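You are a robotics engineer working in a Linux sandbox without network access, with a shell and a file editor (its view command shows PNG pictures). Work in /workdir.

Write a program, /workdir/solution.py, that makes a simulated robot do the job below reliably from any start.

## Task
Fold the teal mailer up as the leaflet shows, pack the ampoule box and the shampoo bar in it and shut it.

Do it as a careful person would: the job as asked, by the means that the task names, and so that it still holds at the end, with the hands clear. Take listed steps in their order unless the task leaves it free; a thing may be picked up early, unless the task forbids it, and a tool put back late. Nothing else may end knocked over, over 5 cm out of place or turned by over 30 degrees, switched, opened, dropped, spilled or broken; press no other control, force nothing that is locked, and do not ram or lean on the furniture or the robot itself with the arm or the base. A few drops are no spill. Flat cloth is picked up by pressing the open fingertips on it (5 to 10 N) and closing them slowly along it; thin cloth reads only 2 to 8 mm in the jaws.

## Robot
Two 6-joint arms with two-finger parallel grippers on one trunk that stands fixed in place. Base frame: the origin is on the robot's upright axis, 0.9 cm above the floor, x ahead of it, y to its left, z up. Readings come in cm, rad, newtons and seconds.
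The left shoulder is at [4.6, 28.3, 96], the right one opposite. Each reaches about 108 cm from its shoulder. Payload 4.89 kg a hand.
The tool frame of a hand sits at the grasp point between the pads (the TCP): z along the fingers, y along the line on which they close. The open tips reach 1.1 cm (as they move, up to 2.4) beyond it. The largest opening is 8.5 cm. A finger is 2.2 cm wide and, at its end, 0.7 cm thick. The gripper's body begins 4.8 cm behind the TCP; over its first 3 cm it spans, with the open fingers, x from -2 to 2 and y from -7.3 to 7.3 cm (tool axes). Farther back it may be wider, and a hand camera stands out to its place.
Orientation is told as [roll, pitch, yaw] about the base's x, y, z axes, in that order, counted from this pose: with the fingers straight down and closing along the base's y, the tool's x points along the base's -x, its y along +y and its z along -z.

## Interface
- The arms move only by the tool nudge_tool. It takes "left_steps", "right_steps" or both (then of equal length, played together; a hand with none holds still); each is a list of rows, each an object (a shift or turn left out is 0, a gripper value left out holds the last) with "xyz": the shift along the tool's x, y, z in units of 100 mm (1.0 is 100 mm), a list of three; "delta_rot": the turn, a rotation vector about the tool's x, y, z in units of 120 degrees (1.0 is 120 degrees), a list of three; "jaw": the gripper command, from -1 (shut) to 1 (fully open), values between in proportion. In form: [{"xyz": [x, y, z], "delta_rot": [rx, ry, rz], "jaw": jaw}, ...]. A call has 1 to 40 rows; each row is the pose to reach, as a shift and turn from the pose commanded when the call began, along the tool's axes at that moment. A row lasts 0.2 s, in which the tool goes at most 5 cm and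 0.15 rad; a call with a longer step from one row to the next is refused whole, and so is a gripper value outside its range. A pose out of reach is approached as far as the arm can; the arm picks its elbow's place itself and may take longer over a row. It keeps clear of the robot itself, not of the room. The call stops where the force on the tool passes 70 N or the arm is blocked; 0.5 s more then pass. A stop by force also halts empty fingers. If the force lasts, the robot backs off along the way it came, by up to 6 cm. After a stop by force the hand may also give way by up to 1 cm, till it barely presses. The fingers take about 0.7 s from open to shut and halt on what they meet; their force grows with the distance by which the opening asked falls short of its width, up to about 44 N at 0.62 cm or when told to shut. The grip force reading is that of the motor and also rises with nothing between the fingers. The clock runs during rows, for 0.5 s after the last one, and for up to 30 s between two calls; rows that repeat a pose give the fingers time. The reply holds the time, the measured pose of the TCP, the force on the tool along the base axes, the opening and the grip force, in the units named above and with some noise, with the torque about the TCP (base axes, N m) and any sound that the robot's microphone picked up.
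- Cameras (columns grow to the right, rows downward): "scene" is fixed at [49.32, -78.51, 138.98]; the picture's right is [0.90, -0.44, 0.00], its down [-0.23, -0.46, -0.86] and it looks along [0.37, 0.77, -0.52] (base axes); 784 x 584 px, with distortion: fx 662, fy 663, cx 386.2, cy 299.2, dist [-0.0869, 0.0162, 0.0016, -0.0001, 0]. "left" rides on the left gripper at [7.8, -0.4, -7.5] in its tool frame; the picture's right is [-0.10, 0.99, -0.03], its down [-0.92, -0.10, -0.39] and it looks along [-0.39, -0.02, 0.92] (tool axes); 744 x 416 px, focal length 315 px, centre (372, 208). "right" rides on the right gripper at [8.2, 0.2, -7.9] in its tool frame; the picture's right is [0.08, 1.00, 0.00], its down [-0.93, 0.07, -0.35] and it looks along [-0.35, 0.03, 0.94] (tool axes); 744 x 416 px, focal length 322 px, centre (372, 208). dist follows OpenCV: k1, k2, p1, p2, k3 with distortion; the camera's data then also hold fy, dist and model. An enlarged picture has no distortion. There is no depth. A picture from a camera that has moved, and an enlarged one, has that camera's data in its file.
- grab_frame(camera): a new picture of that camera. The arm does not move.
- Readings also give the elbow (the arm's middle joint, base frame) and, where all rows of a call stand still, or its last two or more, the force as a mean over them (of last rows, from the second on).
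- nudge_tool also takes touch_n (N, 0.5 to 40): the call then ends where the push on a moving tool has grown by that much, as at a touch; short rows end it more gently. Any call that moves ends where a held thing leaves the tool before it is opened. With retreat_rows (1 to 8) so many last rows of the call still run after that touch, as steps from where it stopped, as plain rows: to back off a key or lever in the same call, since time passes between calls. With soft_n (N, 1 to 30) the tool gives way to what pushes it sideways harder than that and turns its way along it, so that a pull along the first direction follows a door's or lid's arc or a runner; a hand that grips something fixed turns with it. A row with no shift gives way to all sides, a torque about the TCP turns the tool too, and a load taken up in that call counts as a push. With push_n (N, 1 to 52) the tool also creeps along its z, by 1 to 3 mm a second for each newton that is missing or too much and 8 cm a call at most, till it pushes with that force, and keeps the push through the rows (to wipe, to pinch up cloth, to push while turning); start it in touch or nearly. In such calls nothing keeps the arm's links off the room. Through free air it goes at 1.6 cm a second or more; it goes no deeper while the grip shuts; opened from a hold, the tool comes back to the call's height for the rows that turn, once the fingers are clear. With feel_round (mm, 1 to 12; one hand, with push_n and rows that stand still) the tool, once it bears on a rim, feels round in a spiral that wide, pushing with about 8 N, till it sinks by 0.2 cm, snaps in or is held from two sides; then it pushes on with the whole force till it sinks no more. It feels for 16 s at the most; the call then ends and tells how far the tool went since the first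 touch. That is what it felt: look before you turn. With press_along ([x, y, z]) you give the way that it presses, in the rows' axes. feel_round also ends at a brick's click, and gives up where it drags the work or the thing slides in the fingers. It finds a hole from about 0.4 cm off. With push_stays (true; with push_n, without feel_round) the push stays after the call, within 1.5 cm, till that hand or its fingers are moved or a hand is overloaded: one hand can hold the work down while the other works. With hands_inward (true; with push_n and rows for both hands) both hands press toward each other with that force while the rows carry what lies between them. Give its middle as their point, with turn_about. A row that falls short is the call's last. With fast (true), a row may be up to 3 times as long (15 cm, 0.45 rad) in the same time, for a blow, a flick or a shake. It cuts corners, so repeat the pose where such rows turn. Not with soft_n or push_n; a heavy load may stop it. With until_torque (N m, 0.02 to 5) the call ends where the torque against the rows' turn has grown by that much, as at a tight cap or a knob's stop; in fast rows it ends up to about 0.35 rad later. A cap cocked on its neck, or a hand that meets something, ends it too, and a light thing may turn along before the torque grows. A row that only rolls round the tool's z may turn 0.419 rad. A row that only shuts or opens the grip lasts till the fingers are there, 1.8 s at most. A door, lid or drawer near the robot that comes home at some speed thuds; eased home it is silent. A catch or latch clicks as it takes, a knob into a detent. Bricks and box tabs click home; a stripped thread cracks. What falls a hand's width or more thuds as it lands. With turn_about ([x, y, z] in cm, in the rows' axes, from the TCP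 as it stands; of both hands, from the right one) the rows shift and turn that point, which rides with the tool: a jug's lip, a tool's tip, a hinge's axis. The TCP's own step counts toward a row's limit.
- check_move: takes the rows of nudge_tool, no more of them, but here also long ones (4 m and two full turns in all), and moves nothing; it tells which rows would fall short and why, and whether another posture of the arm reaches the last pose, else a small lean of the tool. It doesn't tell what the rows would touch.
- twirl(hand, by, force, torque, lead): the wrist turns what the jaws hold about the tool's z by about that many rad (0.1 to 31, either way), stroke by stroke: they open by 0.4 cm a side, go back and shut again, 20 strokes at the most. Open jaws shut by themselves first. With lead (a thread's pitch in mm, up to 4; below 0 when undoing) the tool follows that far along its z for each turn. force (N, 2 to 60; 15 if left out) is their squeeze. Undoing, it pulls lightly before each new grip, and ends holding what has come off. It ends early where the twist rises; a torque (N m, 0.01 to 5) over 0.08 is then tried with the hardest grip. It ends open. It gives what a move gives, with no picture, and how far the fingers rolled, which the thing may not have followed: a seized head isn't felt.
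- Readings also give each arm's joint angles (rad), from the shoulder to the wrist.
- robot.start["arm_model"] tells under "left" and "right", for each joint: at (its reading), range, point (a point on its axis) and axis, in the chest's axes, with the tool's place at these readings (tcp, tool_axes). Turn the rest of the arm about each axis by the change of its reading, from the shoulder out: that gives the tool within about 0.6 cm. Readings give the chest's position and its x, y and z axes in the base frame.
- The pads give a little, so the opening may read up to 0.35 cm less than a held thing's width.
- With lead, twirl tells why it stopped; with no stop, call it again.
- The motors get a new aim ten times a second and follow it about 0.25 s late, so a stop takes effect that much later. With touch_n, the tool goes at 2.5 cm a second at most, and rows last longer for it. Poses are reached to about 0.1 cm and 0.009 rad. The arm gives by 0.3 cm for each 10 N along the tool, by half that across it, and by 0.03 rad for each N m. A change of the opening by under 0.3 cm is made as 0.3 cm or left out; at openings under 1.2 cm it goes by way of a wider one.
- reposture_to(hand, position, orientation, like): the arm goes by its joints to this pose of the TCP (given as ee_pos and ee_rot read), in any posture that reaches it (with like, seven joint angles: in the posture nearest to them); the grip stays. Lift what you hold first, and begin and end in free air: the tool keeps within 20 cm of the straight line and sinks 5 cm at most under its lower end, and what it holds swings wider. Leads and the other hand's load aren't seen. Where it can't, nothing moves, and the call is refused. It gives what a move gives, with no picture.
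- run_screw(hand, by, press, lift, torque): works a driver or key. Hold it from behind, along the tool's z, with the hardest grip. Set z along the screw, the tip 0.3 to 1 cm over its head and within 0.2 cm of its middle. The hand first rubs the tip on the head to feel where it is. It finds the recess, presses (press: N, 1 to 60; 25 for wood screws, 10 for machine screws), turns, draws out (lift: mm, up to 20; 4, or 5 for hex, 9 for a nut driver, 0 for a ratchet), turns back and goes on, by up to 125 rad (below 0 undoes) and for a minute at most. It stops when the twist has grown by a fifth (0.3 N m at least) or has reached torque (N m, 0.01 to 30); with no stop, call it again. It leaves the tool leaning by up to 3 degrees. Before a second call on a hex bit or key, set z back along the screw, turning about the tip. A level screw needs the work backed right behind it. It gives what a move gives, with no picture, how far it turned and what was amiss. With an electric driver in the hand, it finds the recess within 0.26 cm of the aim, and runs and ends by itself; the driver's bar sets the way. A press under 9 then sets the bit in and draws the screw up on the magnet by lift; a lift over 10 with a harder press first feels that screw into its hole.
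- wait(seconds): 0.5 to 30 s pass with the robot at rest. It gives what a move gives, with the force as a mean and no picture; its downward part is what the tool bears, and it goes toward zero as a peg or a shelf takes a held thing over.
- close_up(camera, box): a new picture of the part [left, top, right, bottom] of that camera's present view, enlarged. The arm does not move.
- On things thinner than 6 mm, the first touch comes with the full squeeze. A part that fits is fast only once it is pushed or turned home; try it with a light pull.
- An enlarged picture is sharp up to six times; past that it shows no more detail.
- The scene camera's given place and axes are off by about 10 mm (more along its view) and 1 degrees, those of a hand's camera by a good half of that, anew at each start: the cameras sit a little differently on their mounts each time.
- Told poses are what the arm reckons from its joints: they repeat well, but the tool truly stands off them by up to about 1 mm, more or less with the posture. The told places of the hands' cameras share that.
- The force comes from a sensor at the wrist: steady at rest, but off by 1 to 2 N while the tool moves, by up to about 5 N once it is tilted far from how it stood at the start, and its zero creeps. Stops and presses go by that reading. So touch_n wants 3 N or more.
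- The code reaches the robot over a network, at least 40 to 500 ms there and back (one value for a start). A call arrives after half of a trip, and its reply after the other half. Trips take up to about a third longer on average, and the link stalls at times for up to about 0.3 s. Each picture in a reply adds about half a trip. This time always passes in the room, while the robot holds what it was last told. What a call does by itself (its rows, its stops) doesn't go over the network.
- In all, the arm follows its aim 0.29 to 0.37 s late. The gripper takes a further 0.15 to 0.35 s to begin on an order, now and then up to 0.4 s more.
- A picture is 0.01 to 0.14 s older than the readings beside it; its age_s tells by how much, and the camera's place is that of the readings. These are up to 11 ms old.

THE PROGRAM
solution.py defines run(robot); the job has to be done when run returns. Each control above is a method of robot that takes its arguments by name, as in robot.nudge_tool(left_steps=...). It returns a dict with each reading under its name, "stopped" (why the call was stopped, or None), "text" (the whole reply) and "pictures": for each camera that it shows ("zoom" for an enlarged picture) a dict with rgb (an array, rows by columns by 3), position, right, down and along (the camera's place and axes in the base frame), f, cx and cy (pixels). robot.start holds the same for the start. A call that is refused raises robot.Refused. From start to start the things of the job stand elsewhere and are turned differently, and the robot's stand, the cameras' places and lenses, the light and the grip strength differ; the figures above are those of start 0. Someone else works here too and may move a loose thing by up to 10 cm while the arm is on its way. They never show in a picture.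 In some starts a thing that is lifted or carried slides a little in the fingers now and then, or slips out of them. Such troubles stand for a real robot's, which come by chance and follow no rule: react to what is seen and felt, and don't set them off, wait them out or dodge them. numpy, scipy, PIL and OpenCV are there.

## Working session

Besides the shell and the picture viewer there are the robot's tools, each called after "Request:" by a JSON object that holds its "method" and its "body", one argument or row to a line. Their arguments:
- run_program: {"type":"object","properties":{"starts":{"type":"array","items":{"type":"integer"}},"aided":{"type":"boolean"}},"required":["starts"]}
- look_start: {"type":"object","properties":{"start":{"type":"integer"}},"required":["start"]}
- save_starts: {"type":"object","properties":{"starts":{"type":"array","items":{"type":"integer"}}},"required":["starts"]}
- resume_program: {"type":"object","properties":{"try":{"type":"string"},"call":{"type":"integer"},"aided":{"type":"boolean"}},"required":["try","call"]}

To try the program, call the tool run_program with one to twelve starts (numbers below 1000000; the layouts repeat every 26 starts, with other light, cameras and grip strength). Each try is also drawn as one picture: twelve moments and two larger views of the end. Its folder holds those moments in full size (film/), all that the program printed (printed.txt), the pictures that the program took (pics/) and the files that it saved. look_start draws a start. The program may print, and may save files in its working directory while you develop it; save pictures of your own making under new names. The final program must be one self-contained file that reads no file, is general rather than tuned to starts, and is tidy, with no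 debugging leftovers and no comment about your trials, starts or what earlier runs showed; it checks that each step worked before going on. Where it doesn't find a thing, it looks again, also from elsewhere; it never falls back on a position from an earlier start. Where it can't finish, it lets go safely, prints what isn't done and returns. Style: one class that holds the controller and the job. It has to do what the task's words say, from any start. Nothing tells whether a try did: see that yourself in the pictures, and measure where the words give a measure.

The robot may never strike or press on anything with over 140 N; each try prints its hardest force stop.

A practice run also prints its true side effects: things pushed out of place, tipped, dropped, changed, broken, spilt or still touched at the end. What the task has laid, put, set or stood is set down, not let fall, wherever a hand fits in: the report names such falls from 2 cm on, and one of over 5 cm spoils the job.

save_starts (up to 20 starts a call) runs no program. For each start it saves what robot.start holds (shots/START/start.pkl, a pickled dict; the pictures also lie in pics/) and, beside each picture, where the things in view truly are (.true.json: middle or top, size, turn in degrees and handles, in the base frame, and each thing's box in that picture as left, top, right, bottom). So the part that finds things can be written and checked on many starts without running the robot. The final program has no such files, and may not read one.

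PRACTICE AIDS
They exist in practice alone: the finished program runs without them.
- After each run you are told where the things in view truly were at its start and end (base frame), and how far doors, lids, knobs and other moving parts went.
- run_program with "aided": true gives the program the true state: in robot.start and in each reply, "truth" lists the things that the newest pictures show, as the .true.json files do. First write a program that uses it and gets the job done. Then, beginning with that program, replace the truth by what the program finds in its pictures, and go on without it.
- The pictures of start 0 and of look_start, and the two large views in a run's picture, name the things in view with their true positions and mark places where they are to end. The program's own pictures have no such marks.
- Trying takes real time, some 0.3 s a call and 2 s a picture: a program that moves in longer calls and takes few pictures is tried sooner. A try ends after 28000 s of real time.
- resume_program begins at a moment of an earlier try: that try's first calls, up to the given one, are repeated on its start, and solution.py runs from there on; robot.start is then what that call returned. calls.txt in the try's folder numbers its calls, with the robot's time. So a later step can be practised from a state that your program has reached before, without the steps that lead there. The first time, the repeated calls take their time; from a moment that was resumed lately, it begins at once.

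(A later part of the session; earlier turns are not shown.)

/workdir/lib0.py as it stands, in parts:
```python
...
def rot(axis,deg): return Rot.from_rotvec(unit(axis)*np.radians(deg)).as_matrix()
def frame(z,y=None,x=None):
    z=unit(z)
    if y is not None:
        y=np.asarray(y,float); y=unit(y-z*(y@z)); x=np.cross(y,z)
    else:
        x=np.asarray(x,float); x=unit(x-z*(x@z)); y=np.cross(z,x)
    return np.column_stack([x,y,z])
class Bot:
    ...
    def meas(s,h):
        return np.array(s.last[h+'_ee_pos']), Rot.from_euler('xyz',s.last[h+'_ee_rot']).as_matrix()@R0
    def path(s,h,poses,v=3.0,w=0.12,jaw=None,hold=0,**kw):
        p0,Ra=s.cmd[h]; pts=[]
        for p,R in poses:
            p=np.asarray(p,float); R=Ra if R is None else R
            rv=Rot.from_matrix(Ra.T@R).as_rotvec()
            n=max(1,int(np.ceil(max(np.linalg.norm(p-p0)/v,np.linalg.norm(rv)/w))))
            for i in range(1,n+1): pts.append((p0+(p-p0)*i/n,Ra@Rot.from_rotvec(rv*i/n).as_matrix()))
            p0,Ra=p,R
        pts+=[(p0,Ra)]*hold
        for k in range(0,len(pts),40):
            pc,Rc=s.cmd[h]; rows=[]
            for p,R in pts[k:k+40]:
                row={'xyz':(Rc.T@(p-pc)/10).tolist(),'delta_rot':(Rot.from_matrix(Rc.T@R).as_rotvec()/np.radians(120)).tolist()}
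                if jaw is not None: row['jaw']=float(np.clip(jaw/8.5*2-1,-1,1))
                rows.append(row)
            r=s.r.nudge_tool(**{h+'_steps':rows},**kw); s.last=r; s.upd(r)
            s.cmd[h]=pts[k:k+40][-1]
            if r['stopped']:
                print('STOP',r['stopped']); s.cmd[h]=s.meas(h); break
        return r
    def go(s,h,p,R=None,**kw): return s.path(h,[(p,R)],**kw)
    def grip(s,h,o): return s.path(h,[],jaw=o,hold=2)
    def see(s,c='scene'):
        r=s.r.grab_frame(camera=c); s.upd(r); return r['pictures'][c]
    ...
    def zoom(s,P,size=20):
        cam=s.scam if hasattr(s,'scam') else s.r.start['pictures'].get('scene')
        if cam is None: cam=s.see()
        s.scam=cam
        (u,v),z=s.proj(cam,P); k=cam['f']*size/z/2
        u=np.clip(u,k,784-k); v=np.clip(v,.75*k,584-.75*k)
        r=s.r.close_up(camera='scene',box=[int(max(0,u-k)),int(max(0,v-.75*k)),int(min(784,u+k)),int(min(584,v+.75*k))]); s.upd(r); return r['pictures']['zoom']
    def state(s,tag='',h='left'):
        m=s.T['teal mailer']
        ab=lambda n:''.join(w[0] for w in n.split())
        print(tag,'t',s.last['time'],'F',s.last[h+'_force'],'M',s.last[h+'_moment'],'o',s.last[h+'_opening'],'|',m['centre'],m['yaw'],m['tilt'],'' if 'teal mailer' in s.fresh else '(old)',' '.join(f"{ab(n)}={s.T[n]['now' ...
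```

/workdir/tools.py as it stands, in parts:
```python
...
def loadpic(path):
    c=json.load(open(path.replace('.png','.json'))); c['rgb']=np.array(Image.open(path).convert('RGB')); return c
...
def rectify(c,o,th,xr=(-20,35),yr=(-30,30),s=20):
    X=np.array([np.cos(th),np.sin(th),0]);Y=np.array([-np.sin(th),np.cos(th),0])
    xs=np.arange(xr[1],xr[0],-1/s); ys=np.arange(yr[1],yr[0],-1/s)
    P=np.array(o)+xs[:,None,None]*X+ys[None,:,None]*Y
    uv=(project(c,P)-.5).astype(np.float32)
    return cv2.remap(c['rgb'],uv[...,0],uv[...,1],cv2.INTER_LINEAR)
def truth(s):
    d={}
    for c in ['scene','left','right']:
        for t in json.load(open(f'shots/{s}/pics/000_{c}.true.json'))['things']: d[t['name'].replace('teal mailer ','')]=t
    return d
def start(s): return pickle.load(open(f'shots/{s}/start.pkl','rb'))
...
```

View /workdir/view/m.png

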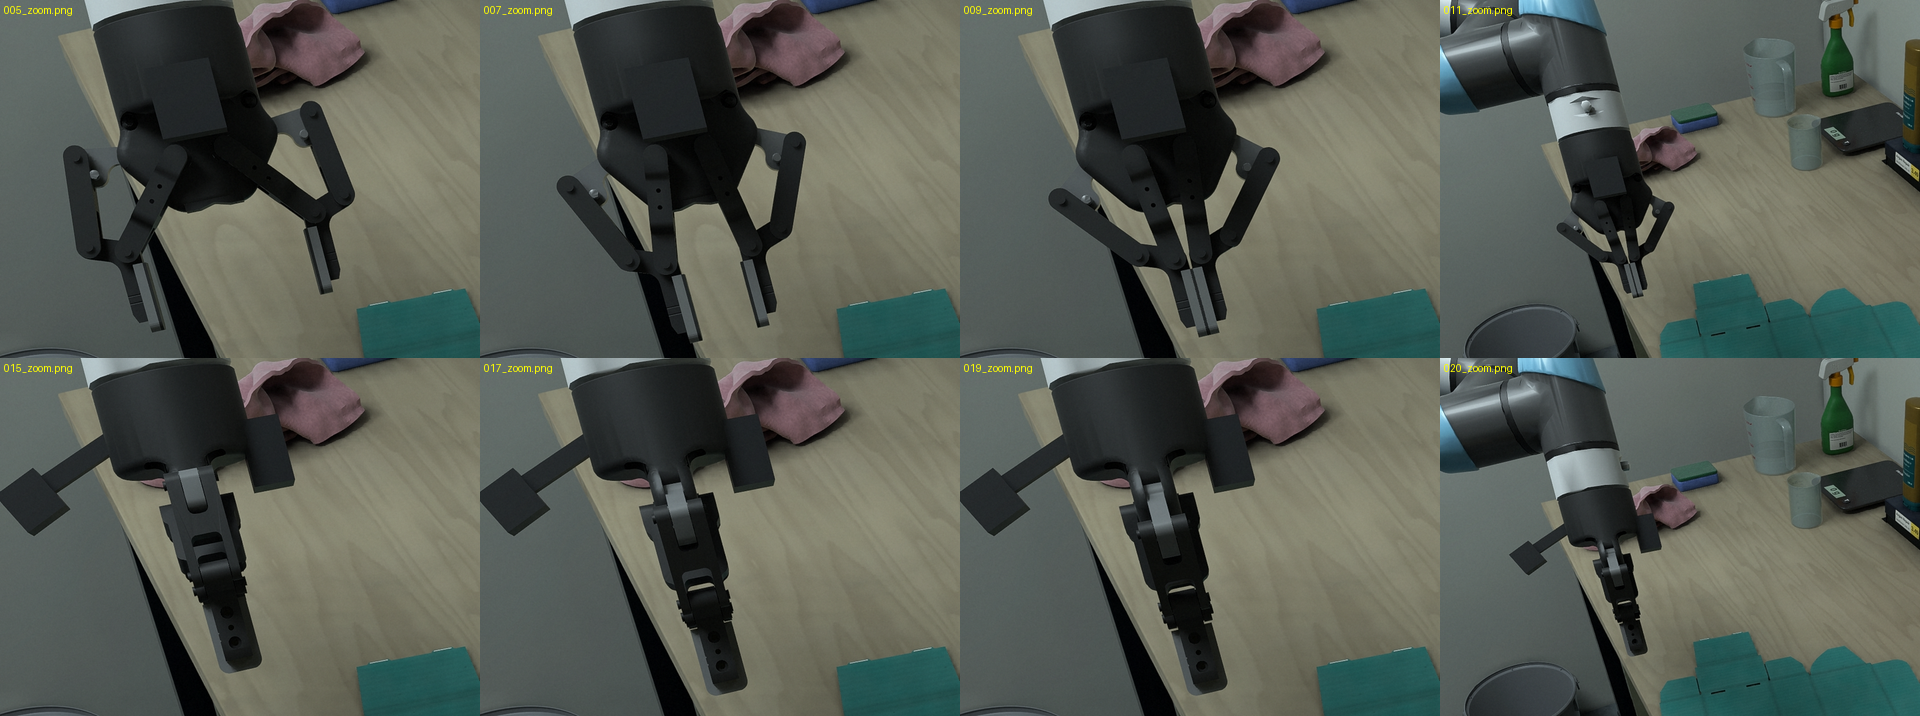

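```bash
cd /workdir; python3 -c "
from tools import *
ims=[]
for s in range(26):
    d=truth(s); p=start(s); m=d['teal mailer']
    c=np.array(m['centre'])
    im=rectify(p['pictures']['scene'],[0,0,c[2]],0,(45,125),(-50,85),3).copy()
    for yb in (42,-42):
        cv2.circle(im,(int((85-yb)*3),int((125-6)*3)),int(92*3),(255,0,0) if yb<0 else (255,255,0),1)
    im=cv2.putText(im,str(s),(5,20),0,.7,(255,255,0),2)
    ims.append(im)
ims+=[ims[0]*0]*4
Image.fromarray(np.vstack([np.hstack(ims[i*5:i*5+5]) for i in range(6)])).save('view/m.png')
"
```

```text
(no output)
```

View /workdir/view/m.png

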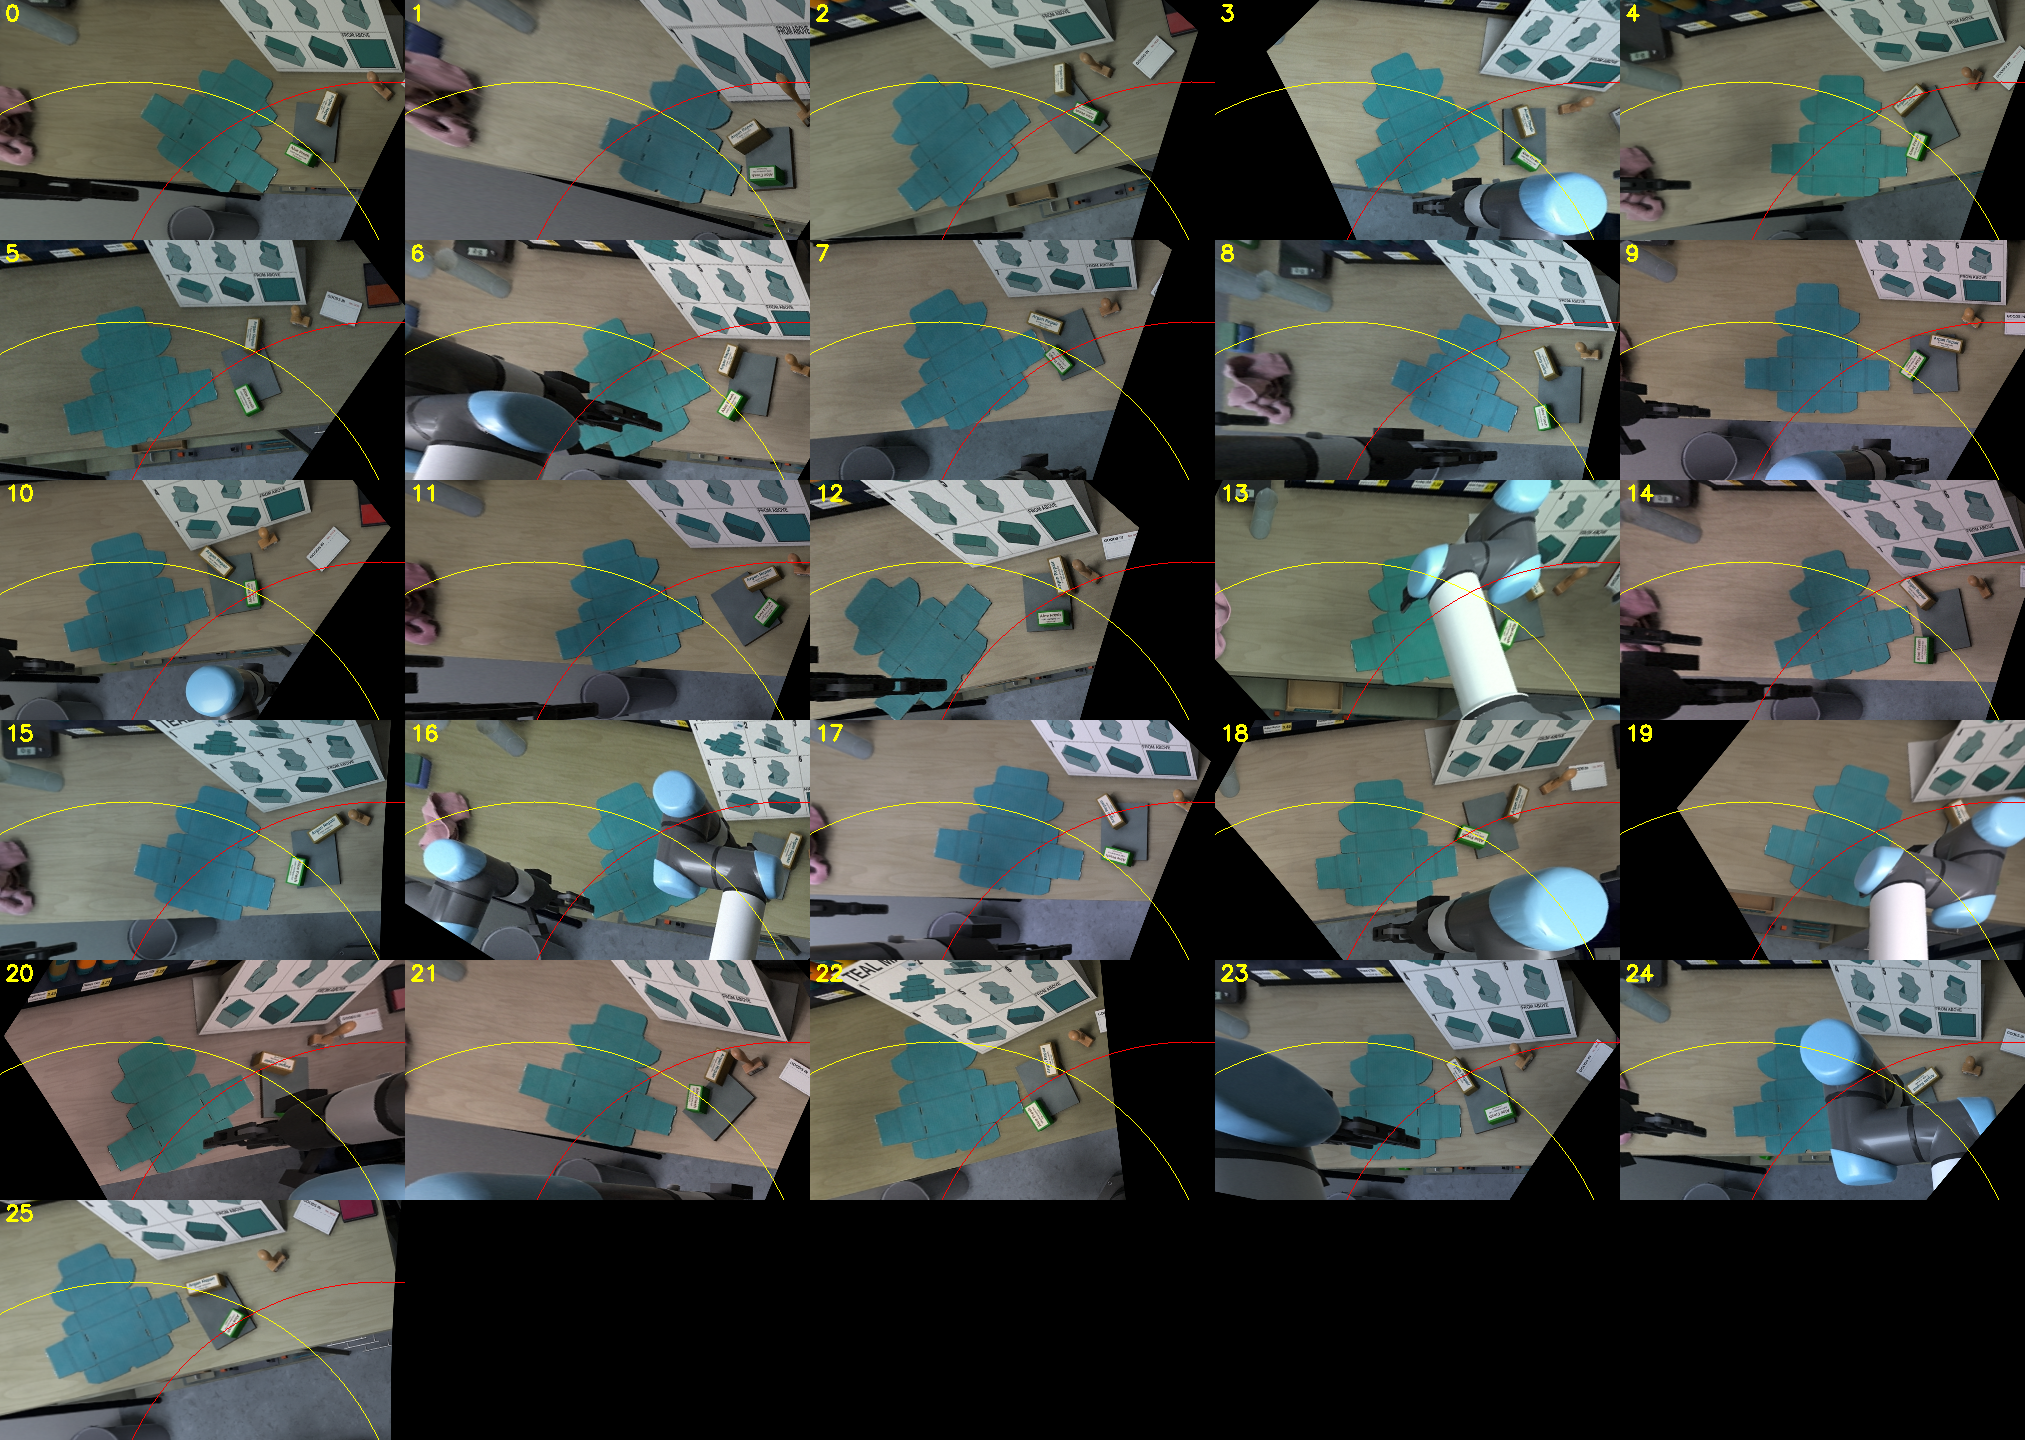

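```bash
cd /workdir; cat >> lib0.py <<'E'
    def mf(s):
        m=s.T['teal mailer']; th=np.radians(m['yaw']+90)
        X=np.array([np.cos(th),np.sin(th),0]);Y=np.array([-np.sin(th),np.cos(th),0])
        return np.array(m['centre']),X,Y,m['size'][0],m['size'][1]
    def arc(s,h,piv,axis,deg,step=6,**kw):
        p,R=s.cmd[h]; n=int(np.ceil(abs(deg)/step))
        return s.path(h,[(piv+rot(axis,deg*i/n)@(p-piv),rot(axis,deg*i/n)@R) for i in range(1,n+1)],**kw)
Z=np.array([0,0,1.])
E
cat lib0.py > solution.py; cat >> solution.py <<'E'
def run(robot):
    b=Bot(robot)
    c,X,Y,L,W=b.mf(); H=6.6
    b.go('right',[40,-45,105])
    Rl=frame(-Z*np.cos(.4)-X*np.sin(.4),y=Y)
    b.go('left',c+Z*30+X*6,Rl); b.see('left')
    for bx in ([150,0,400,140],[350,0,600,140],[120,100,370,240],[370,100,620,240],[250,200,500,416]): robot.close_up(camera='left',box=bx)
    b.go('left',c+Z*3,frame(-Z,y=Y))
    r=b.go('left',c+Z*0,v=.2,touch_n=3); print(r['text'][:330]); b.state('touch')
    p,R=b.cmd['left']
    b.go('left',p-X*5+Y*3,v=1); b.state('drag')
    b.go('left',p-X*5+Z*10); b.state('up')
    c,X,Y,L,W=b.mf()
    piv=c-X*W/2
    b.go('left',piv-X*(H+6)+Y*3+Z*10,frame(X-Z,y=Z),jaw=3); b.state()
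    print(b.last['left_joint angles'])
    b.go('left',piv-X*(H+6)+Y*3,frame(X,y=Z)); b.see()
    print(b.last['left_joint angles'])
    b.go('left',piv-X*(H+1)+Y*3); b.state('in')
    for dz in (1.3,.3,.3,.5,.5,.5):
        b.go('left',b.cmd['left'][0]+Z*dz); b.state('lift')
    b.zoom(c,50)
    b.go('left',piv-X*(H)+Y*3); b.state('down')
    for a in (15,15,30,30,20,20):
        b.grip('left',0); b.state('grip')
        b.arc('left',piv,Y,a); b.state('bent')
        b.grip('left',8.5); b.state('free')
        b.zoom(c,50)
    b.r.wait(seconds=10); b.grip('left',8.5); b.state('later')
E
```

```text
(no output)
```

Request:
{"method": "run_program", "body": {
  "starts": [4],
  "aided": true
}}

```text
start 4: the program ran to its end; ended at 84 s after 50 calls; force stops 0; side effects: order box is still touched; picture: runs/005_start4/film.png
truly, at the start (base frame, cm): teal mailer middle [74.2, 13.7, 78.0], turned -92.0 degrees; ampoule box middle [93.2, -12.1, 79.6], turned -48.0 degrees; teal mailer inside top [74.6, 13.6, 78.1], turned -92.0 degrees; shampoo bar middle [78.0, -14.4, 79.6], turned -22.0 degrees; teal mailer left front ear middle [66.1, 25.2, 78.0], turned to -0.0 degrees (shut 90.0, open 0.0); teal mailer left wall top middle [74.9, 29.8, 78.0], turned to 0.0 degrees (shut 90.0, open 0.0); teal mailer left inner wall middle [75.1, 33.4, 78.0], turned to 0.0 degrees (shut 90.0, open 0.0); teal mailer left outer wall middle [74.7, 26.1, 78.0], turned to -0.0 degrees (shut 90.0, open 0.0); teal mailer front wall middle [65.5, 14.0, 78.0], turned to 0.0 degrees (shut 90.0, open 0.0); teal mailer left back ear middle [83.3, 24.5, 78.0], turned to 0.0 degrees (shut 90.0, open 0.0); teal mailer back wall middle [82.9, 13.3, 78.0],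 turned to -0.0 degrees (shut 90.0, open 0.0); teal mailer left lid wing middle [91.9, 23.3, 78.0], turned to 0.0 degrees (shut 90.0, open 0.0); teal mailer right front ear middle [65.1, 2.8, 78.0], turned to -0.0 degrees (shut 90.0, open 0.0); teal mailer right outer wall middle [73.7, 1.2, 78.0], turned to -0.0 degrees (shut 90.0, open 0.0); teal mailer lid middle [91.5, 12.9, 78.0], turned to -0.0 degrees (shut 90.0, open 0.0); teal mailer right back ear middle [82.3, 2.1, 78.0], turned to 0.0 degrees (shut 90.0, open 0.0)
truly, at the end (base frame, cm): teal mailer middle [74.2, 14.0, 78.0], turned -91.0 degrees; ampoule box middle [93.2, -12.1, 79.6], turned -48.0 degrees; teal mailer inside top [74.6, 14.0, 78.1], turned -91.0 degrees; shampoo bar middle [78.0, -14.4, 79.6], turned -22.0 degrees; teal mailer front wall middle [65.5, 14.2, 78.0], turned to 0.1 degrees (shut 90.0, open 0.0); teal mailer left outer wall middle [74.5, 26.5, 78.0], turned to 0.0 degrees (shut 90.0, open 0.0); teal mailer back wall middle [83.0, 13.8, 78.0], turned to -0.0 degrees (shut 90.0, open 0.0); teal mailer left front ear middle [65.9, 25.4, 78.0], turned to 0.1 degrees (shut 90.0, open 0.0); teal mailer left back ear middle [83.1, 25.0, 78.0], turned to 0.0 degrees (shut 90.0, open 0.0); teal mailer left wall top middle [74.6, 30.2, 78.0], turned to 0.2 degrees (shut 90.0, open 0.0); teal mailer right outer wall middle [73.9, 1.5, 78.0], turned to -0.0 degrees (shut 90.0, open 0.0); teal mailer right front ear middle [65.4, 3.0, 78.0], turned to 0.1 degrees (shut 90.0, open 0.0); teal mailer left inner wall middle [74.7, 33.8, 78.0], turned to 0.1 degrees (shut 90.0, open 0.0); teal mailer right back ear middle [82.6, 2.6, 78.0], turned to 0.1 degrees (shut 90.0, open 0.0);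 teal mailer lid middle [91.6, 13.6, 78.0], turned to 0.1 degrees (shut 90.0, open 0.0); teal mailer right wall top middle [73.9, -2.1, 78.0], turned to 0.1 degrees (shut 90.0, open 0.0)
truly, parts that move: teal mailer left front ear turns from 90 (shut) to 0 (open) degrees: -0 at the start, -0 to 0.1 on the way, 0.1 at the end; teal mailer left wall top turns from 90 (shut) to 0 (open) degrees: 0 at the start, 0 to 0.2 on the way, 0.2 at the end; teal mailer left inner wall turns from 90 (shut) to 0 (open) degrees: 0 at the start, 0 to 0.1 on the way, 0.1 at the end; teal mailer left outer wall turns from 90 (shut) to 0 (open) degrees: -0 at the start, -0.1 to -0 on the way, 0 at the end; teal mailer front wall turns from 90 (shut) to 0 (open) degrees: 0 at the start, -0.4 to 0.1 on the way, 0.1 at the end; teal mailer left back ear turns from 90 (shut) to 0 (open) degrees: 0 at the start, 0 to 0 on the way, 0 at the end; teal mailer back wall turns from 90 (shut) to 0 (open) degrees: -0 at the start, -0.1 to -0 on the way, -0 at the end; teal mailer left lid wing turns from 90 (shut) to 0 (open) degrees: 0 at the start, 0 to 0 on the way, 0 at the end
fw=-0 lbe=0 lfe=0 liw=0 low=-0 lwt=0 rbe=0 rfe=0 riw=0 row=-0 rwt=0
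bent t 46.6 F [-37.6, 0.4, -32.1] M [-0.62, 1.03, 0.16] o 4.64 | [73.5, 14.0, 78.0] -91.0 0  bw=-0 fw=-0 lbe=0 lfe=0 liw=0 low=-0 lwt=0 rbe=0 rfe=0 riw=0 row=-0 rwt=0
free t 48.4 F [-2.4, 1.6, 1.3] M [-0.18, -0.08, -0.21] o 8.53 | [73.9, 14.0, 78.0] -91.0 0  bw=0 fw=-0 lbe=0 lfe=0 liw=0 low=-0 lwt=0 rbe=0 rfe=0 riw=0 row=-0 rwt=0
grip t 50.5 F [-2.5, 1.6, 1.2] M [-0.17, -0.1, -0.21] o 0.0 | [73.9, 14.0, 78.0] -91.0 0  bw=0 fw=-0 lbe=0 lfe=0 liw=0 low=-0 lwt=0 rbe=0 rfe=0 riw=0 row=-0 rwt=0
bent t 52.2 F [-1.1, 0.8, 0.6] M [-0.11, -0.13, -0.04] o 0.0 | [73.9, 14.0, 78.0] -91.0 0  bw=0 fw=-0 lbe=0 lfe=0 liw=0 low=-0 lwt=0 rbe=0 rfe=0 riw=0 row=-0 rwt=0
free t 54.2 F [-0.9, 0.9, 0.7] M [-0.14, -0.1, -0.05] o 8.53 | [73.9, 14.0, 78.0] -91.0 0  bw=0 fw=-0 lbe=0 lfe=0 liw=0 low=-0 lwt=0 rbe=0 rfe=0 riw=0 row=-0 rwt=0
grip t 56.5 F [-1.2, 0.8, 0.7] M [-0.13, -0.14, -0.05] o 0.0 | [73.9, 14.0, 78.0] -91.0 0  bw=0 fw=-0 lbe=0 lfe=0 liw=0 low=-0 lwt=0 rbe=0 rfe=0 riw=0 row=-0 rwt=0
bent t 58.3 F [0.6, -0.3, -0.3] M [0.04, 0.08, -0.02] o 0.0 | [73.9, 14.0, 78.0] -91.0 0  bw=0 fw=-0 lbe=0 lfe=0 liw=0 low=-0 lwt=0 l=0 rbe=0 rfe=0 row=-0 rwt=0
free t 60.5 F [0.5, -0.2, -0.3] M [0.04, 0.07, -0.01] o 8.53 | [73.9, 14.0, 78.0] -91.0 0  bw=0 fw=-0 lbe=0 lfe=0 liw=0 low=-0 lwt=0 l=0 rbe=0 rfe=0 row=-0 rwt=0
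grip t 62.5 F [0.8, 0.1, -0.3] M [-0.01, 0.12, 0.0] o 0.0 | [73.9, 14.0, 78.0] -91.0 0  bw=0 fw=-0 lbe=0 lfe=0 liw=0 low=-0 lwt=0 l=0 rbe=0 rfe=0 row=-0 rwt=0
bent t 64.2 F [0.9, -0.8, -0.5] M [0.1, 0.16, -0.07] o 0.0 | [73.9, 14.0, 78.0] -91.0 0  bw=0 fw=-0 lbe=0 lfe=0 liw=0 low=-0 lwt=0 l=0 rbe=0 rfe=0 row=-0 rwt=0
free t 66.4 F [1.0, -1.2, -0.3] M [0.14, 0.16, -0.09] o 8.53 | [73.9, 14.0, 78.0] -91.0 0  bw=0 fw=-0 lbe=0 lfe=0 liw=0 low=-0 lwt=0 l=0 rbe=0 rfe=0 row=-0 rwt=0
grip t 68.7 F [1.4, -0.9, -0.3] M [0.11, 0.2, -0.07] o 0.0 | [73.9, 14.0, 78.0] -91.0 0  bw=0 fw=-0 lbe=0 lfe=0 liw=0 low=-0 lwt=0 l=0 rbe=0 rfe=0 row=-0 rwt=0
bent t 70.4 F [2.6, -0.9, -0.4] M [0.09, 0.32, -0.11] o 0.0 | [73.9, 14.0, 78.0] -91.0 0  bw=0 fw=-0 lbe=0 lfe=0 liw=0 low=-0 lwt=0 l=0 rbe=0 rfe=0 row=-0 rwt=0
free t 72.4 F [1.9, -1.2, 0.6] M [0.11, 0.34, -0.11] o 8.53 | [74.2, 14.0, 78.0] -91.0 0  bw=-0 fw=0 lbe=0 lfe=0 liw=0 low=0 lwt=0 l=0 rbe=0 rfe=0 row=0 rwt=0
later t 84.3 F [1.9, -1.2, 0.4] M [0.11, 0.34, -0.12] o 8.53 | [74.2, 14.0, 78.0] -91.0 0  bw=-0 fw=0 lbe=0 lfe=0 liw=0 low=0 lwt=0 l=0 rbe=0 rfe=0 row=-0 rwt=0
```

```bash
cd /workdir; cut -c1-150 runs/005_start4/printed.txt | head -32; python3 -c "
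from tools import *
fs=sorted(glob.glob('runs/005_start4/pics/*.png')); print(fs)
c=loadpic([f for f in fs if 'left' in f][1])
Image.fromarray(rectify(c,[74.2,13.7,78.14],np.radians(-2.3),(-18,32),(-26,26),22)).save('view/m.png')
"
```

```text
STOP stopped in row 3 (left hand): the force on the tool changed by as much as was asked; the commanded pose now lies on the row's line, as far along 
time: 9.8
left_ee_pos: [73.61, 16.62, 79.22]
left_ee_rot: [0.0, -0.068, -0.026]
left_force: [-0.1, 0.7, 0.6]
left_moment: [-0.1, -0.03, 0.0]
left_opening: 8.53
left_grasp_force: 0.4
left_joint angles: [0.176, 0.745, 0.0, 1.501, 2.314, 1.58, 0.148]
left_elbow: [34.29, 36.29, 127.2]
right_ee_pos: [40.01, -44.96, 105.01]
right_ee_r
touch t 9.8 F [-0.1, 0.7, 0.6] M [-0.1, -0.03, 0.0] o 8.53 | [74.2, 13.7, 78.0] -92.0 0  bw=-0 fw=0 lbe=0 lfe=0 liw=-0 low=0 lwt=-0 l=-0 rbe=0 rfe=-0 
drag t 11.8 F [0.2, 0.7, 0.2] M [-0.08, 0.02, -0.02] o 8.53 | [73.4, 14.0, 78.0] -91.0 0  bw=-0 fw=0 lbe=0 lfe=-0 liw=0 llw=0 low=0 lwt=0 rbe=0 rfe=0 
up t 13.3 F [0.2, -0.1, 0.3] M [0.01, 0.02, -0.01] o 8.53 | [73.4, 14.0, 78.0] -91.0 0  bw=-0 fw=0 lbe=0 lfe=-0 liw=0 low=0 lwt=0 l=0 rbe=0 rfe=0 row=
 t 17.1 F [-1.1, 3.1, 1.4] M [-0.32, 0.03, -0.34] o 3.0 | [73.4, 14.0, 78.0] -91.0 0  bw=-0 fw=0 lbe=0 lfe=-0 liw=0 low=0 lwt=0 rbe=0 rfe=0 riw=0 row=
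[0.309, 0.421, 0.0, 2.37, 3.566, 1.777, -1.363]
[0.372, 1.178, 0.0, 2.175, 4.756, 1.922, -1.513]
in t 20.5 F [-30.5, 3.8, -1.7] M [-0.07, 0.95, -0.17] o 3.4 | [73.4, 14.0, 78.0] -91.0 0  bw=-0 fw=0 lbe=0 lfe=-0 liw=0 low=0 lwt=0 rbe=0 rfe=0 riw=0 
lift t 22.2 F [-34.3, 4.4, -15.1] M [-0.28, 1.35, -0.04] o 3.59 | [73.4, 14.0, 78.0] -91.0 0  bw=-0 fw=0 lbe=0 lfe=-0 liw=0 low=0 lwt=0 rbe=0 rfe=0 ri
lift t 23.9 F [-34.9, 4.5, -19.5] M [-0.34, 1.56, -0.24] o 3.56 | [73.4, 14.0, 78.0] -91.0 0  bw=-0 fw=0 lbe=0 lfe=-0 liw=0 low=0 lwt=0 rbe=0 rfe=0 ri
lift t 24.8 F [-34.6, 5.1, -26.3] M [-0.4, 1.55, -0.09] o 3.75 | [73.4, 14.0, 78.0] -91.0 0  bw=-0 fw=0 lbe=0 lfe=-0 liw=0 low=0 lwt=0 rbe=0 rfe=0 riw
lift t 25.8 F [-2.1, 2.7, 3.4] M [-0.11, 0.42, -0.42] o 2.97 | [73.6, 14.0, 78.0] -91.0 0  bw=0 fw=0 lbe=0 lfe=-0 liw=0 low=-0 lwt=0 rbe=0 rfe=0 riw=0
lift t 26.7 F [-2.4, 3.6, 2.1] M [-0.11, 0.27, -0.54] o 2.97 | [73.6, 14.0, 78.0] -91.0 0  bw=0 fw=0 lbe=0 lfe=-0 liw=0 low=-0 lwt=0 rbe=0 rfe=0 riw=0
lift t 27.7 F [-2.4, 3.5, 2.5] M [-0.12, 0.31, -0.52] o 2.97 | [73.6, 14.0, 78.0] -91.0 0  bw=0 fw=0 lbe=0 lfe=-0 liw=0 low=-0 lwt=0 rbe=0 rfe=0 riw=0
down t 29.0 F [-3.3, 2.3, 11.1] M [-0.14, 0.35, -0.43] o 3.27 | [73.7, 14.0, 78.0] -91.0 0  bw=-0 fw=-0 lbe=0 lfe=0 liw=0 low=0 lwt=0 rbe=0 rfe=0 riw=
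grip t 35.0 F [-3.5, 3.9, 4.7] M [-0.12, 0.32, -0.54] o 2.43 | [73.8, 14.0, 78.0] -91.0 0  bw=0 fw=-0 lbe=0 lfe=0 liw=0 low=0 lwt=0 rbe=0 rfe=0 riw=-0
bent t 36.3 F [-2.4, 2.8, 2.5] M [-0.18, 0.21, -0.38] o 0.0 | [73.9, 13.9, 78.0] -91.0 0  bw=0 fw=-0 lbe=0 lfe=0 liw=0 low=0 lwt=0 rbe=0 rfe=0 riw=-0 
free t 38.5 F [-2.6, 3.0, 2.2] M [-0.19, 0.15, -0.4] o 8.53 | [73.5, 14.0, 78.0] -91.0 0  bw=-0 fw=-0 lbe=0 lfe=0 liw=0 low=-0 lwt=0 rbe=0 rfe=0 riw=0
grip t 44.6 F [-41.0, 4.5, -26.7] M [-0.45, 1.61, 0.09] o 4.24 | [73.5, 14.0, 78.0] -91.0 0  bw=-0 fw=-0 lbe=0 lfe=0 liw=0 low=-0 lwt=0 rbe=0 rfe=0 ri
bent t 46.6 F [-37.6, 0.4, -32.1] M [-0.62, 1.03, 0.16] o 4.64 | [73.5, 14.0, 78.0] -91.0 0  bw=-0 fw=-0 lbe=0 lfe=0 liw=0 low=-0 lwt=0 rbe=0 rfe=0 ri
free t 48.4 F [-2.4, 1.6, 1.3] M [-0.18, -0.08, -0.21] o 8.53 | [73.9, 14.0, 78.0] -91.0 0  bw=0 fw=-0 lbe=0 lfe=0 liw=0 low=-0 lwt=0 rbe=0 rfe=0 riw=
['runs/005_start4/pics/000_left.png', 'runs/005_start4/pics/000_right.png', 'runs/005_start4/pics/000_scene.png', 'runs/005_start4/pics/003_left.png', 'runs/005_start4/pics/004_zoom.png', 'runs/005_start4/pics/006_zoom.png', 'runs/005_start4/pics/007_zoom.png', 'runs/005_start4/pics/008_zoom.png', 'runs/005_start4/pics/009_zoom.png', 'runs/005_start4/pics/018_scene.png', 'runs/005_start4/pics/027_zoom.png', 'runs/005_start4/pics/033_zoom.png', 'runs/005_start4/pics/038_zoom.png', 'runs/005_start4/pics/043_zoom.png', 'runs/005_start4/pics/048_zoom.png', 'runs/005_start4/pics/053_zoom.png', 'runs/005_start4/pics/058_zoom.png']
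```

View /workdir/view/m.png

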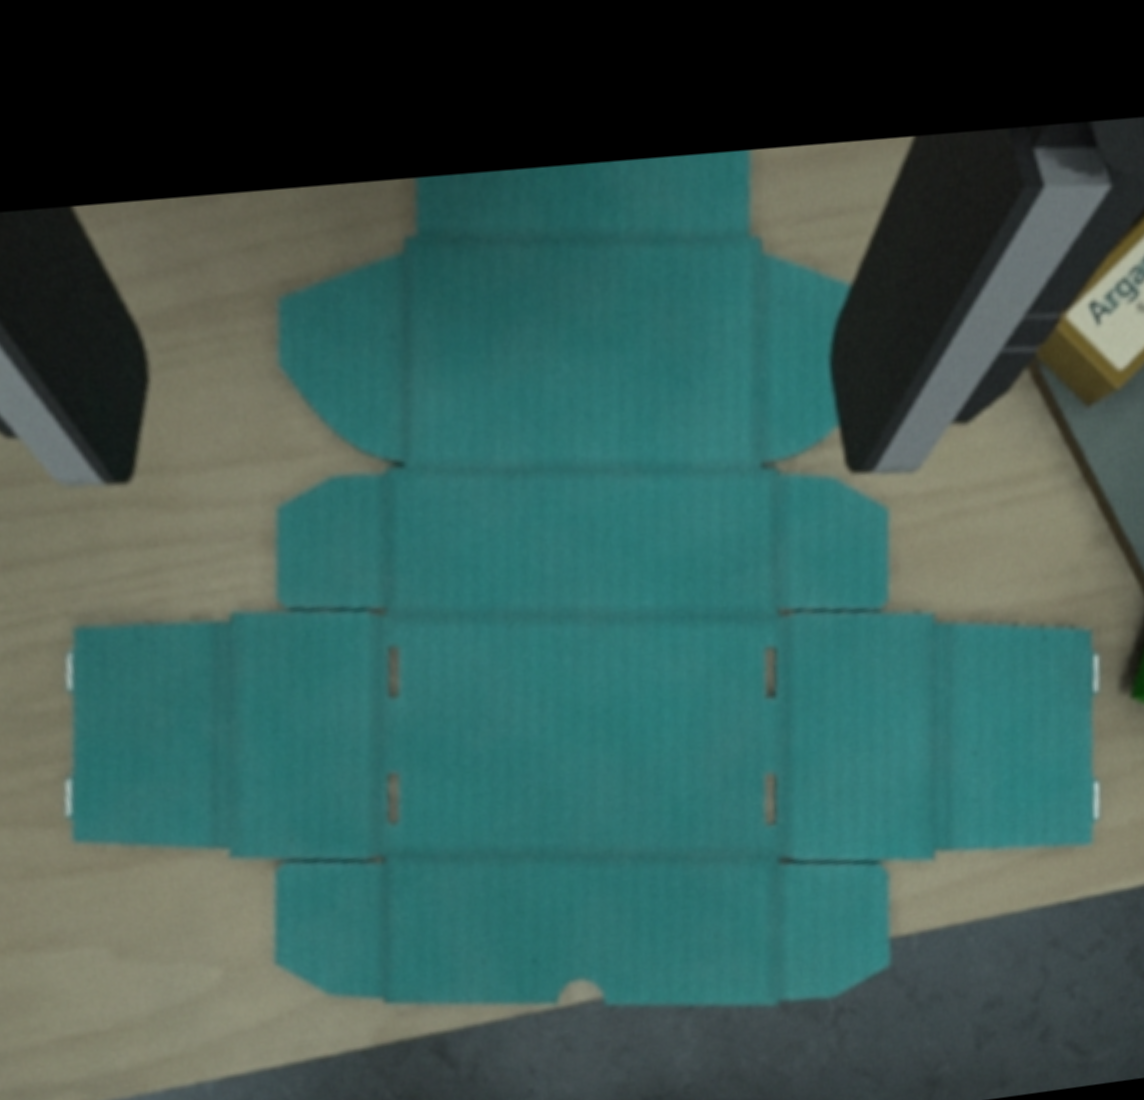

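```bash
cd /workdir; head -1 runs/005_start4/printed.txt; cat > kin.py <<'E'
import numpy as np
from scipy.spatial.transform import Rotation as Rot
class Arm:
    def __init__(s,m,chest=(0,0,96.)):
        k=[0,1,3,4,5,6]
        s.at=np.array(m['at'])[k]; s.rng=np.array(m['range'])[k]; s.pt=np.array(m['point'])[k]+chest; s.ax=np.array(m['axis'])[k]
        s.ax/=np.linalg.norm(s.ax,axis=1)[:,None]
        s.tcp=np.array(m['tcp'])+chest; s.R=np.array(m['tool_axes']).T
    def fk(s,q):
        R=np.eye(3);t=np.zeros(3);P=[];A=[]
        Rs=Rot.from_rotvec(s.ax*(q-s.at)[:,None]).as_matrix()
        for i in range(6):
            P.append(R@s.pt[i]+t);A.append(R@s.ax[i])
            t=t+R@(s.pt[i]-Rs[i]@s.pt[i]);R=R@Rs[i]
        return R@s.tcp+t,R@s.R,np.array(P),np.array(A)
    def ik(s,p,R,q=None):
        q=s.at.copy() if q is None else np.array(q,float)
        for _ in range(80):
            pc,Rc,P,A=s.fk(q)
            e=np.r_[p-pc,30*Rot.from_matrix(R@Rc.T).as_rotvec()]
            if np.linalg.norm(e)<.01: break
            J=np.vstack([np.cross(A,pc-P).T,30*A.T])
            d=J.T@np.linalg.solve(J@J.T+4*np.eye(6),e)
            q=np.clip(q+d*min(1,.4/np.abs(d).max()),s.rng[:,0],s.rng[:,1])
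        return q,np.linalg.norm(e)
E
python3 - <<'E'
import re
s=open('/workdir/lib0.py').read()
s=s.replace("""                print('STOP',r['stopped']); s.cmd[h]=s.meas(h); break
""","""                print('STOP',r['stopped'][:90]); s.cmd[h]=s.meas(h); break
            extra=[l for l in r['text'].split('\\n') if not l.startswith(('time','left_','right_','chest','left joints','right joints'))]
            if extra: print('NOTE',extra)
            if np.linalg.norm(s.meas(h)[0]-s.cmd[h][0])>1.0:
                print('SHORT',s.meas(h)[0]-s.cmd[h][0]); s.cmd[h]=s.meas(h)
""")
s=s.replace("""for n in sorted(s.fresh) if 'now' in s.T[n]))""","""for n in sorted(s.fresh) if abs(s.T[n].get('now',0))>.6))""")
s=s.replace("""{s.T[n]['now']:.0f}""","""{s.T[n]['now']:.1f}""")
open('/workdir/lib0.py','w').write(s)
E
cat lib0.py > solution.py; cat >> solution.py <<'E'
def run(robot):
    b=Bot(robot)
    c,X,Y,L,W=b.mf(); H=6.6
    b.go('right',[40,-45,105])
    b.go('left',c+Z*3,frame(-Z,y=Y))
    r=b.go('left',c+Z*0,v=.2,touch_n=3); b.state('touch')
    p,R=b.cmd['left']; print(p)
    p=p-Z*.15; b.go('left',p); b.state('press')
    b.go('left',p-X*5+Y*3,rot(Z,12)@R,v=1); b.state('drag')
    b.go('left',p-X*5+Y*3+Z*10); b.state('up')
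    c,X,Y,L,W=b.mf()
    piv=c-X*W/2
    b.go('left',piv-X*(H+4)-Y*3+Z*10,frame(X-Z,y=Z),jaw=3); b.state()
    b.go('left',piv-X*(H+4)-Y*3,frame(X-Z*.2,y=Z)); b.see()
    print(b.last['left_joint angles'])
    b.go('left',piv-X*(H+1)-Y*3); b.state('in')
    for dz in (1.8,.3,.3,.5,.5,.5):
        b.go('left',b.cmd['left'][0]+Z*dz); b.state('lift')
    b.zoom(c,50)
    d=rot(Y,11.3)@X
    b.go('left',piv-d*(H)-Y*3); b.state('down')
    for a in (9,10,15,15,30,20,20):
        b.grip('left',0); b.state('grip')
        b.arc('left',piv,Y,a); b.state('bent')
        b.grip('left',8.5); b.state('free')
        b.zoom(c,50)
    b.r.wait(seconds=10); b.grip('left',8.5); b.state('later')
E
```

```text
STOP stopped in row 3 (left hand): the force on the tool changed by as much as was asked; the commanded pose now lies on the row's line, as far along as the tool got
```

Request:
{"method": "run_program", "body": {
  "starts": [4],
  "aided": true
}}

```text
start 4: the program ran to its end; ended at 78 s after 48 calls; force stops 0; side effects: the hand isn't clear of order box; picture: runs/006_start4/film.png
truly, at the start (base frame, cm): teal mailer middle [74.2, 13.7, 78.0], turned -92.0 degrees; ampoule box middle [93.2, -12.1, 79.6], turned -48.0 degrees; teal mailer inside top [74.6, 13.6, 78.1], turned -92.0 degrees; shampoo bar middle [78.0, -14.4, 79.6], turned -22.0 degrees; teal mailer left front ear middle [66.1, 25.2, 78.0], turned to -0.0 degrees (shut 90.0, open 0.0); teal mailer left wall top middle [74.9, 29.8, 78.0], turned to 0.0 degrees (shut 90.0, open 0.0); teal mailer left inner wall middle [75.1, 33.4, 78.0], turned to 0.0 degrees (shut 90.0, open 0.0); teal mailer left outer wall middle [74.7, 26.1, 78.0], turned to -0.0 degrees (shut 90.0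, open 0.0); teal mailer front wall middle [65.5, 14.0, 78.0], turned to 0.0 degrees (shut 90.0, open 0.0); teal mailer left back ear middle [83.3, 24.5, 78.0], turned to 0.0 degrees (shut 90.0, open 0.0); teal mailer back wall middle [82.9, 13.3, 78.0], turned to -0.0 degrees (shut 90.0, open 0.0); teal mailer left lid wing middle [91.9, 23.3, 78.0], turned to 0.0 degrees (shut 90.0, open 0.0); teal mailer right front ear middle [65.1, 2.8, 78.0], turned to -0.0 degrees (shut 90.0, open 0.0); teal mailer right outer wall middle [73.7, 1.2, 78.0], turned to -0.0 degrees (shut 90.0, open 0.0); teal mailer lid middle [91.5, 12.9, 78.0], turned to -0.0 degrees (shut 90.0, open 0.0); teal mailer right back ear middle [82.3, 2.1, 78.0], turned to 0.0 degrees (shut 90.0, open 0.0)
truly, at the end (base frame, cm): teal mailer middle [73.8, 15.4, 78.0], turned -89.0 degrees; ampoule box middle [93.2, -12.1, 79.6], turned -48.0 degrees; teal mailer inside top [74.2, 15.4, 78.1], turned -89.0 degrees; shampoo bar middle [78.0, -14.4, 79.6], turned -22.0 degrees; teal mailer front wall middle [65.1, 15.2, 78.0], turned to 1.1 degrees (shut 90.0, open 0.0); teal mailer right front ear middle [65.4, 4.0, 78.0], turned to 0.0 degrees (shut 90.0, open 0.0); teal mailer right outer wall middle [74.1, 2.9, 78.0], turned to 0.0 degrees (shut 90.0, open 0.0); teal mailer back wall middle [82.6, 15.6, 78.0], turned to -0.0 degrees (shut 90.0, open 0.0); teal mailer right wall top middle [74.1, -0.7, 78.0], turned to -0.0 degrees (shut 90.0, open 0.0); teal mailer right back ear middle [82.6, 4.4, 78.0], turned to 0.0 degrees (shut 90.0, open 0.0); teal mailer left front ear middle [65.0, 26.4, 78.0], turned to 0.0 degrees (shut 90.0, open 0.0); teal mailer left outer wall middle [73.5, 27.9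, 78.0], turned to 0.0 degrees (shut 90.0, open 0.0); teal mailer right inner wall middle [74.2, -4.3, 78.0], turned to -0.0 degrees (shut 90.0, open 0.0); teal mailer left back ear middle [82.2, 26.8, 78.0], turned to 0.2 degrees (shut 90.0, open 0.0); teal mailer left wall top middle [73.5, 31.5, 78.0], turned to -0.0 degrees (shut 90.0, open 0.0); teal mailer lid middle [91.1, 15.8, 78.0], turned to 0.0 degrees (shut 90.0, open 0.0)
truly, parts that move: teal mailer left front ear turns from 90 (shut) to 0 (open) degrees: -0 at the start, -0 to -0 on the way, 0 at the end; teal mailer left wall top turns from 90 (shut) to 0 (open) degrees: 0 at the start, 0 to 0 on the way, -0 at the end; teal mailer left inner wall turns from 90 (shut) to 0 (open) degrees: 0 at the start, 0 to 0 on the way, -0 at the end; teal mailer left outer wall turns from 90 (shut) to 0 (open) degrees: -0 at the start, -0 to 0.2 on the way, 0 at the end; teal mailer front wall turns from 90 (shut) to 0 (open) degrees: 0 at the start, 0 to 11.7 on the way, 1.1 at the end; teal mailer left back ear turns from 90 (shut) to 0 (open) degrees: 0 at the start, 0 to 0.2 on the way, 0.2 at the end; teal mailer back wall turns from 90 (shut) to 0 (open) degrees: -0 at the start, -0 to 3.6 on the way, -0 at the end; teal mailer left lid wing turns from 90 (shut) to 0 (open) degrees: 0 at the start, 0 to 0 on the way, 0 at the end
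 M [-0.15, 0.39, -0.51] o 3.05 | [71.6, 15.2, 78.8] -89.0 2  
lift t 24.3 F [-2.1, 3.5, 2.1] M [-0.14, 0.3, -0.52] o 3.05 | [71.6, 15.2, 79.2] -89.0 3  
lift t 25.3 F [-2.0, 3.6, 2.1] M [-0.13, 0.31, -0.54] o 3.05 | [71.6, 15.2, 79.5] -89.0 4  
down t 26.4 F [-2.3, 3.1, 2.5] M [-0.12, 0.32, -0.47] o 3.0 | [72.5, 15.3, 78.0] -89.0 0  
grip t 28.1 F [-2.4, 3.2, 3.3] M [-0.05, 0.19, -0.53] o 0.35 | [72.7, 15.4, 78.1] -89.0 1  bw=1.3 fw=6.1
bent t 29.3 F [-2.2, 3.1, 3.2] M [-0.14, -0.1, -0.48] o 0.41 | [72.8, 15.4, 78.2] -89.0 2  bw=2.0 fw=11.7
free t 31.4 F [-2.8, 2.8, 2.3] M [-0.19, 0.2, -0.4] o 8.53 | [72.8, 15.4, 78.0] -89.0 0  
grip t 33.7 F [-3.1, 2.8, 2.7] M [-0.19, 0.11, -0.39] o 0.41 | [73.5, 15.4, 78.5] -89.0 4  bw=2.3 fw=3.6
bent t 34.9 F [-2.0, 2.9, 2.6] M [-0.23, -0.04, -0.42] o 0.49 | [73.8, 15.4, 78.6] -89.0 5  bw=3.6 fw=7.0
free t 37.0 F [-1.6, 2.3, 1.8] M [-0.19, 0.13, -0.3] o 8.48 | [73.8, 15.4, 78.0] -89.0 0  fw=1.1
grip t 39.1 F [-1.5, 2.3, 1.9] M [-0.19, 0.14, -0.3] o 0.0 | [73.8, 15.4, 78.0] -89.0 0  fw=1.1
bent t 40.5 F [-1.4, 1.9, 1.1] M [-0.2, -0.04, -0.22] o 0.0 | [73.8, 15.4, 78.0] -89.0 0  fw=1.1
free t 42.5 F [-1.6, 2.0, 1.1] M [-0.21, -0.06, -0.23] o 8.53 | [73.8, 15.4, 78.0] -89.0 0  fw=1.1
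grip t 44.5 F [-1.2, 2.0, 1.1] M [-0.21, -0.02, -0.23] o 0.0 | [73.8, 15.4, 78.0] -89.0 0  fw=1.1
bent t 45.9 F [-1.1, 1.3, 1.0] M [-0.17, -0.08, -0.11] o 0.0 | [73.8, 15.4, 78.0] -89.0 0  fw=1.1
free t 48.1 F [-1.2, 1.5, 0.8] M [-0.19, -0.11, -0.12] o 8.53 | [73.8, 15.4, 78.0] -89.0 0  fw=1.1
grip t 50.4 F [-0.8, 1.3, 0.7] M [-0.17, -0.07, -0.11] o 0.0 | [73.8, 15.4, 78.0] -89.0 0  fw=1.1
bent t 52.1 F [0.0, 0.0, 0.2] M [-0.01, -0.02, 0.01] o 0.0 | [73.8, 15.4, 78.0] -89.0 0  fw=1.1
free t 54.3 F [0.3, -0.2, -0.1] M [0.02, 0.04, 0.0] o 8.53 | [73.8, 15.4, 78.0] -89.0 0  fw=1.1
grip t 56.4 F [0.4, -0.1, 0.1] M [0.01, 0.05, 0.0] o 0.0 | [73.8, 15.4, 78.0] -89.0 0  fw=1.1
bent t 57.9 F [1.4, -0.6, -0.9] M [0.07, 0.23, -0.03] o 0.0 | [73.8, 15.4, 78.0] -89.0 0  fw=1.1
free t 60.1 F [1.4, -0.3, -0.4] M [0.04, 0.21, -0.03] o 8.48 | [73.8, 15.4, 78.0] -89.0 0  fw=1.1
grip t 62.4 F [1.4, -0.2, -0.4] M [0.02, 0.21, -0.02] o 0.0 | [73.8, 15.4, 78.0] -89.0 0  fw=1.1
bent t 64.1 F [1.8, -0.8, -0.5] M [0.08, 0.28, -0.09] o 0.0 | [73.8, 15.4, 78.0] -89.0 0  fw=1.1
free t 66.0 F [2.2, -0.9, -0.3] M [0.09, 0.28, -0.1] o 8.53 | [73.8, 15.4, 78.0] -89.0 0  fw=1.1
later t 77.9 F [2.2, -1.0, -0.4] M [0.1, 0.29, -0.11] o 8.53 | [73.8, 15.4, 78.0] -89.0 0  fw=1.1
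```

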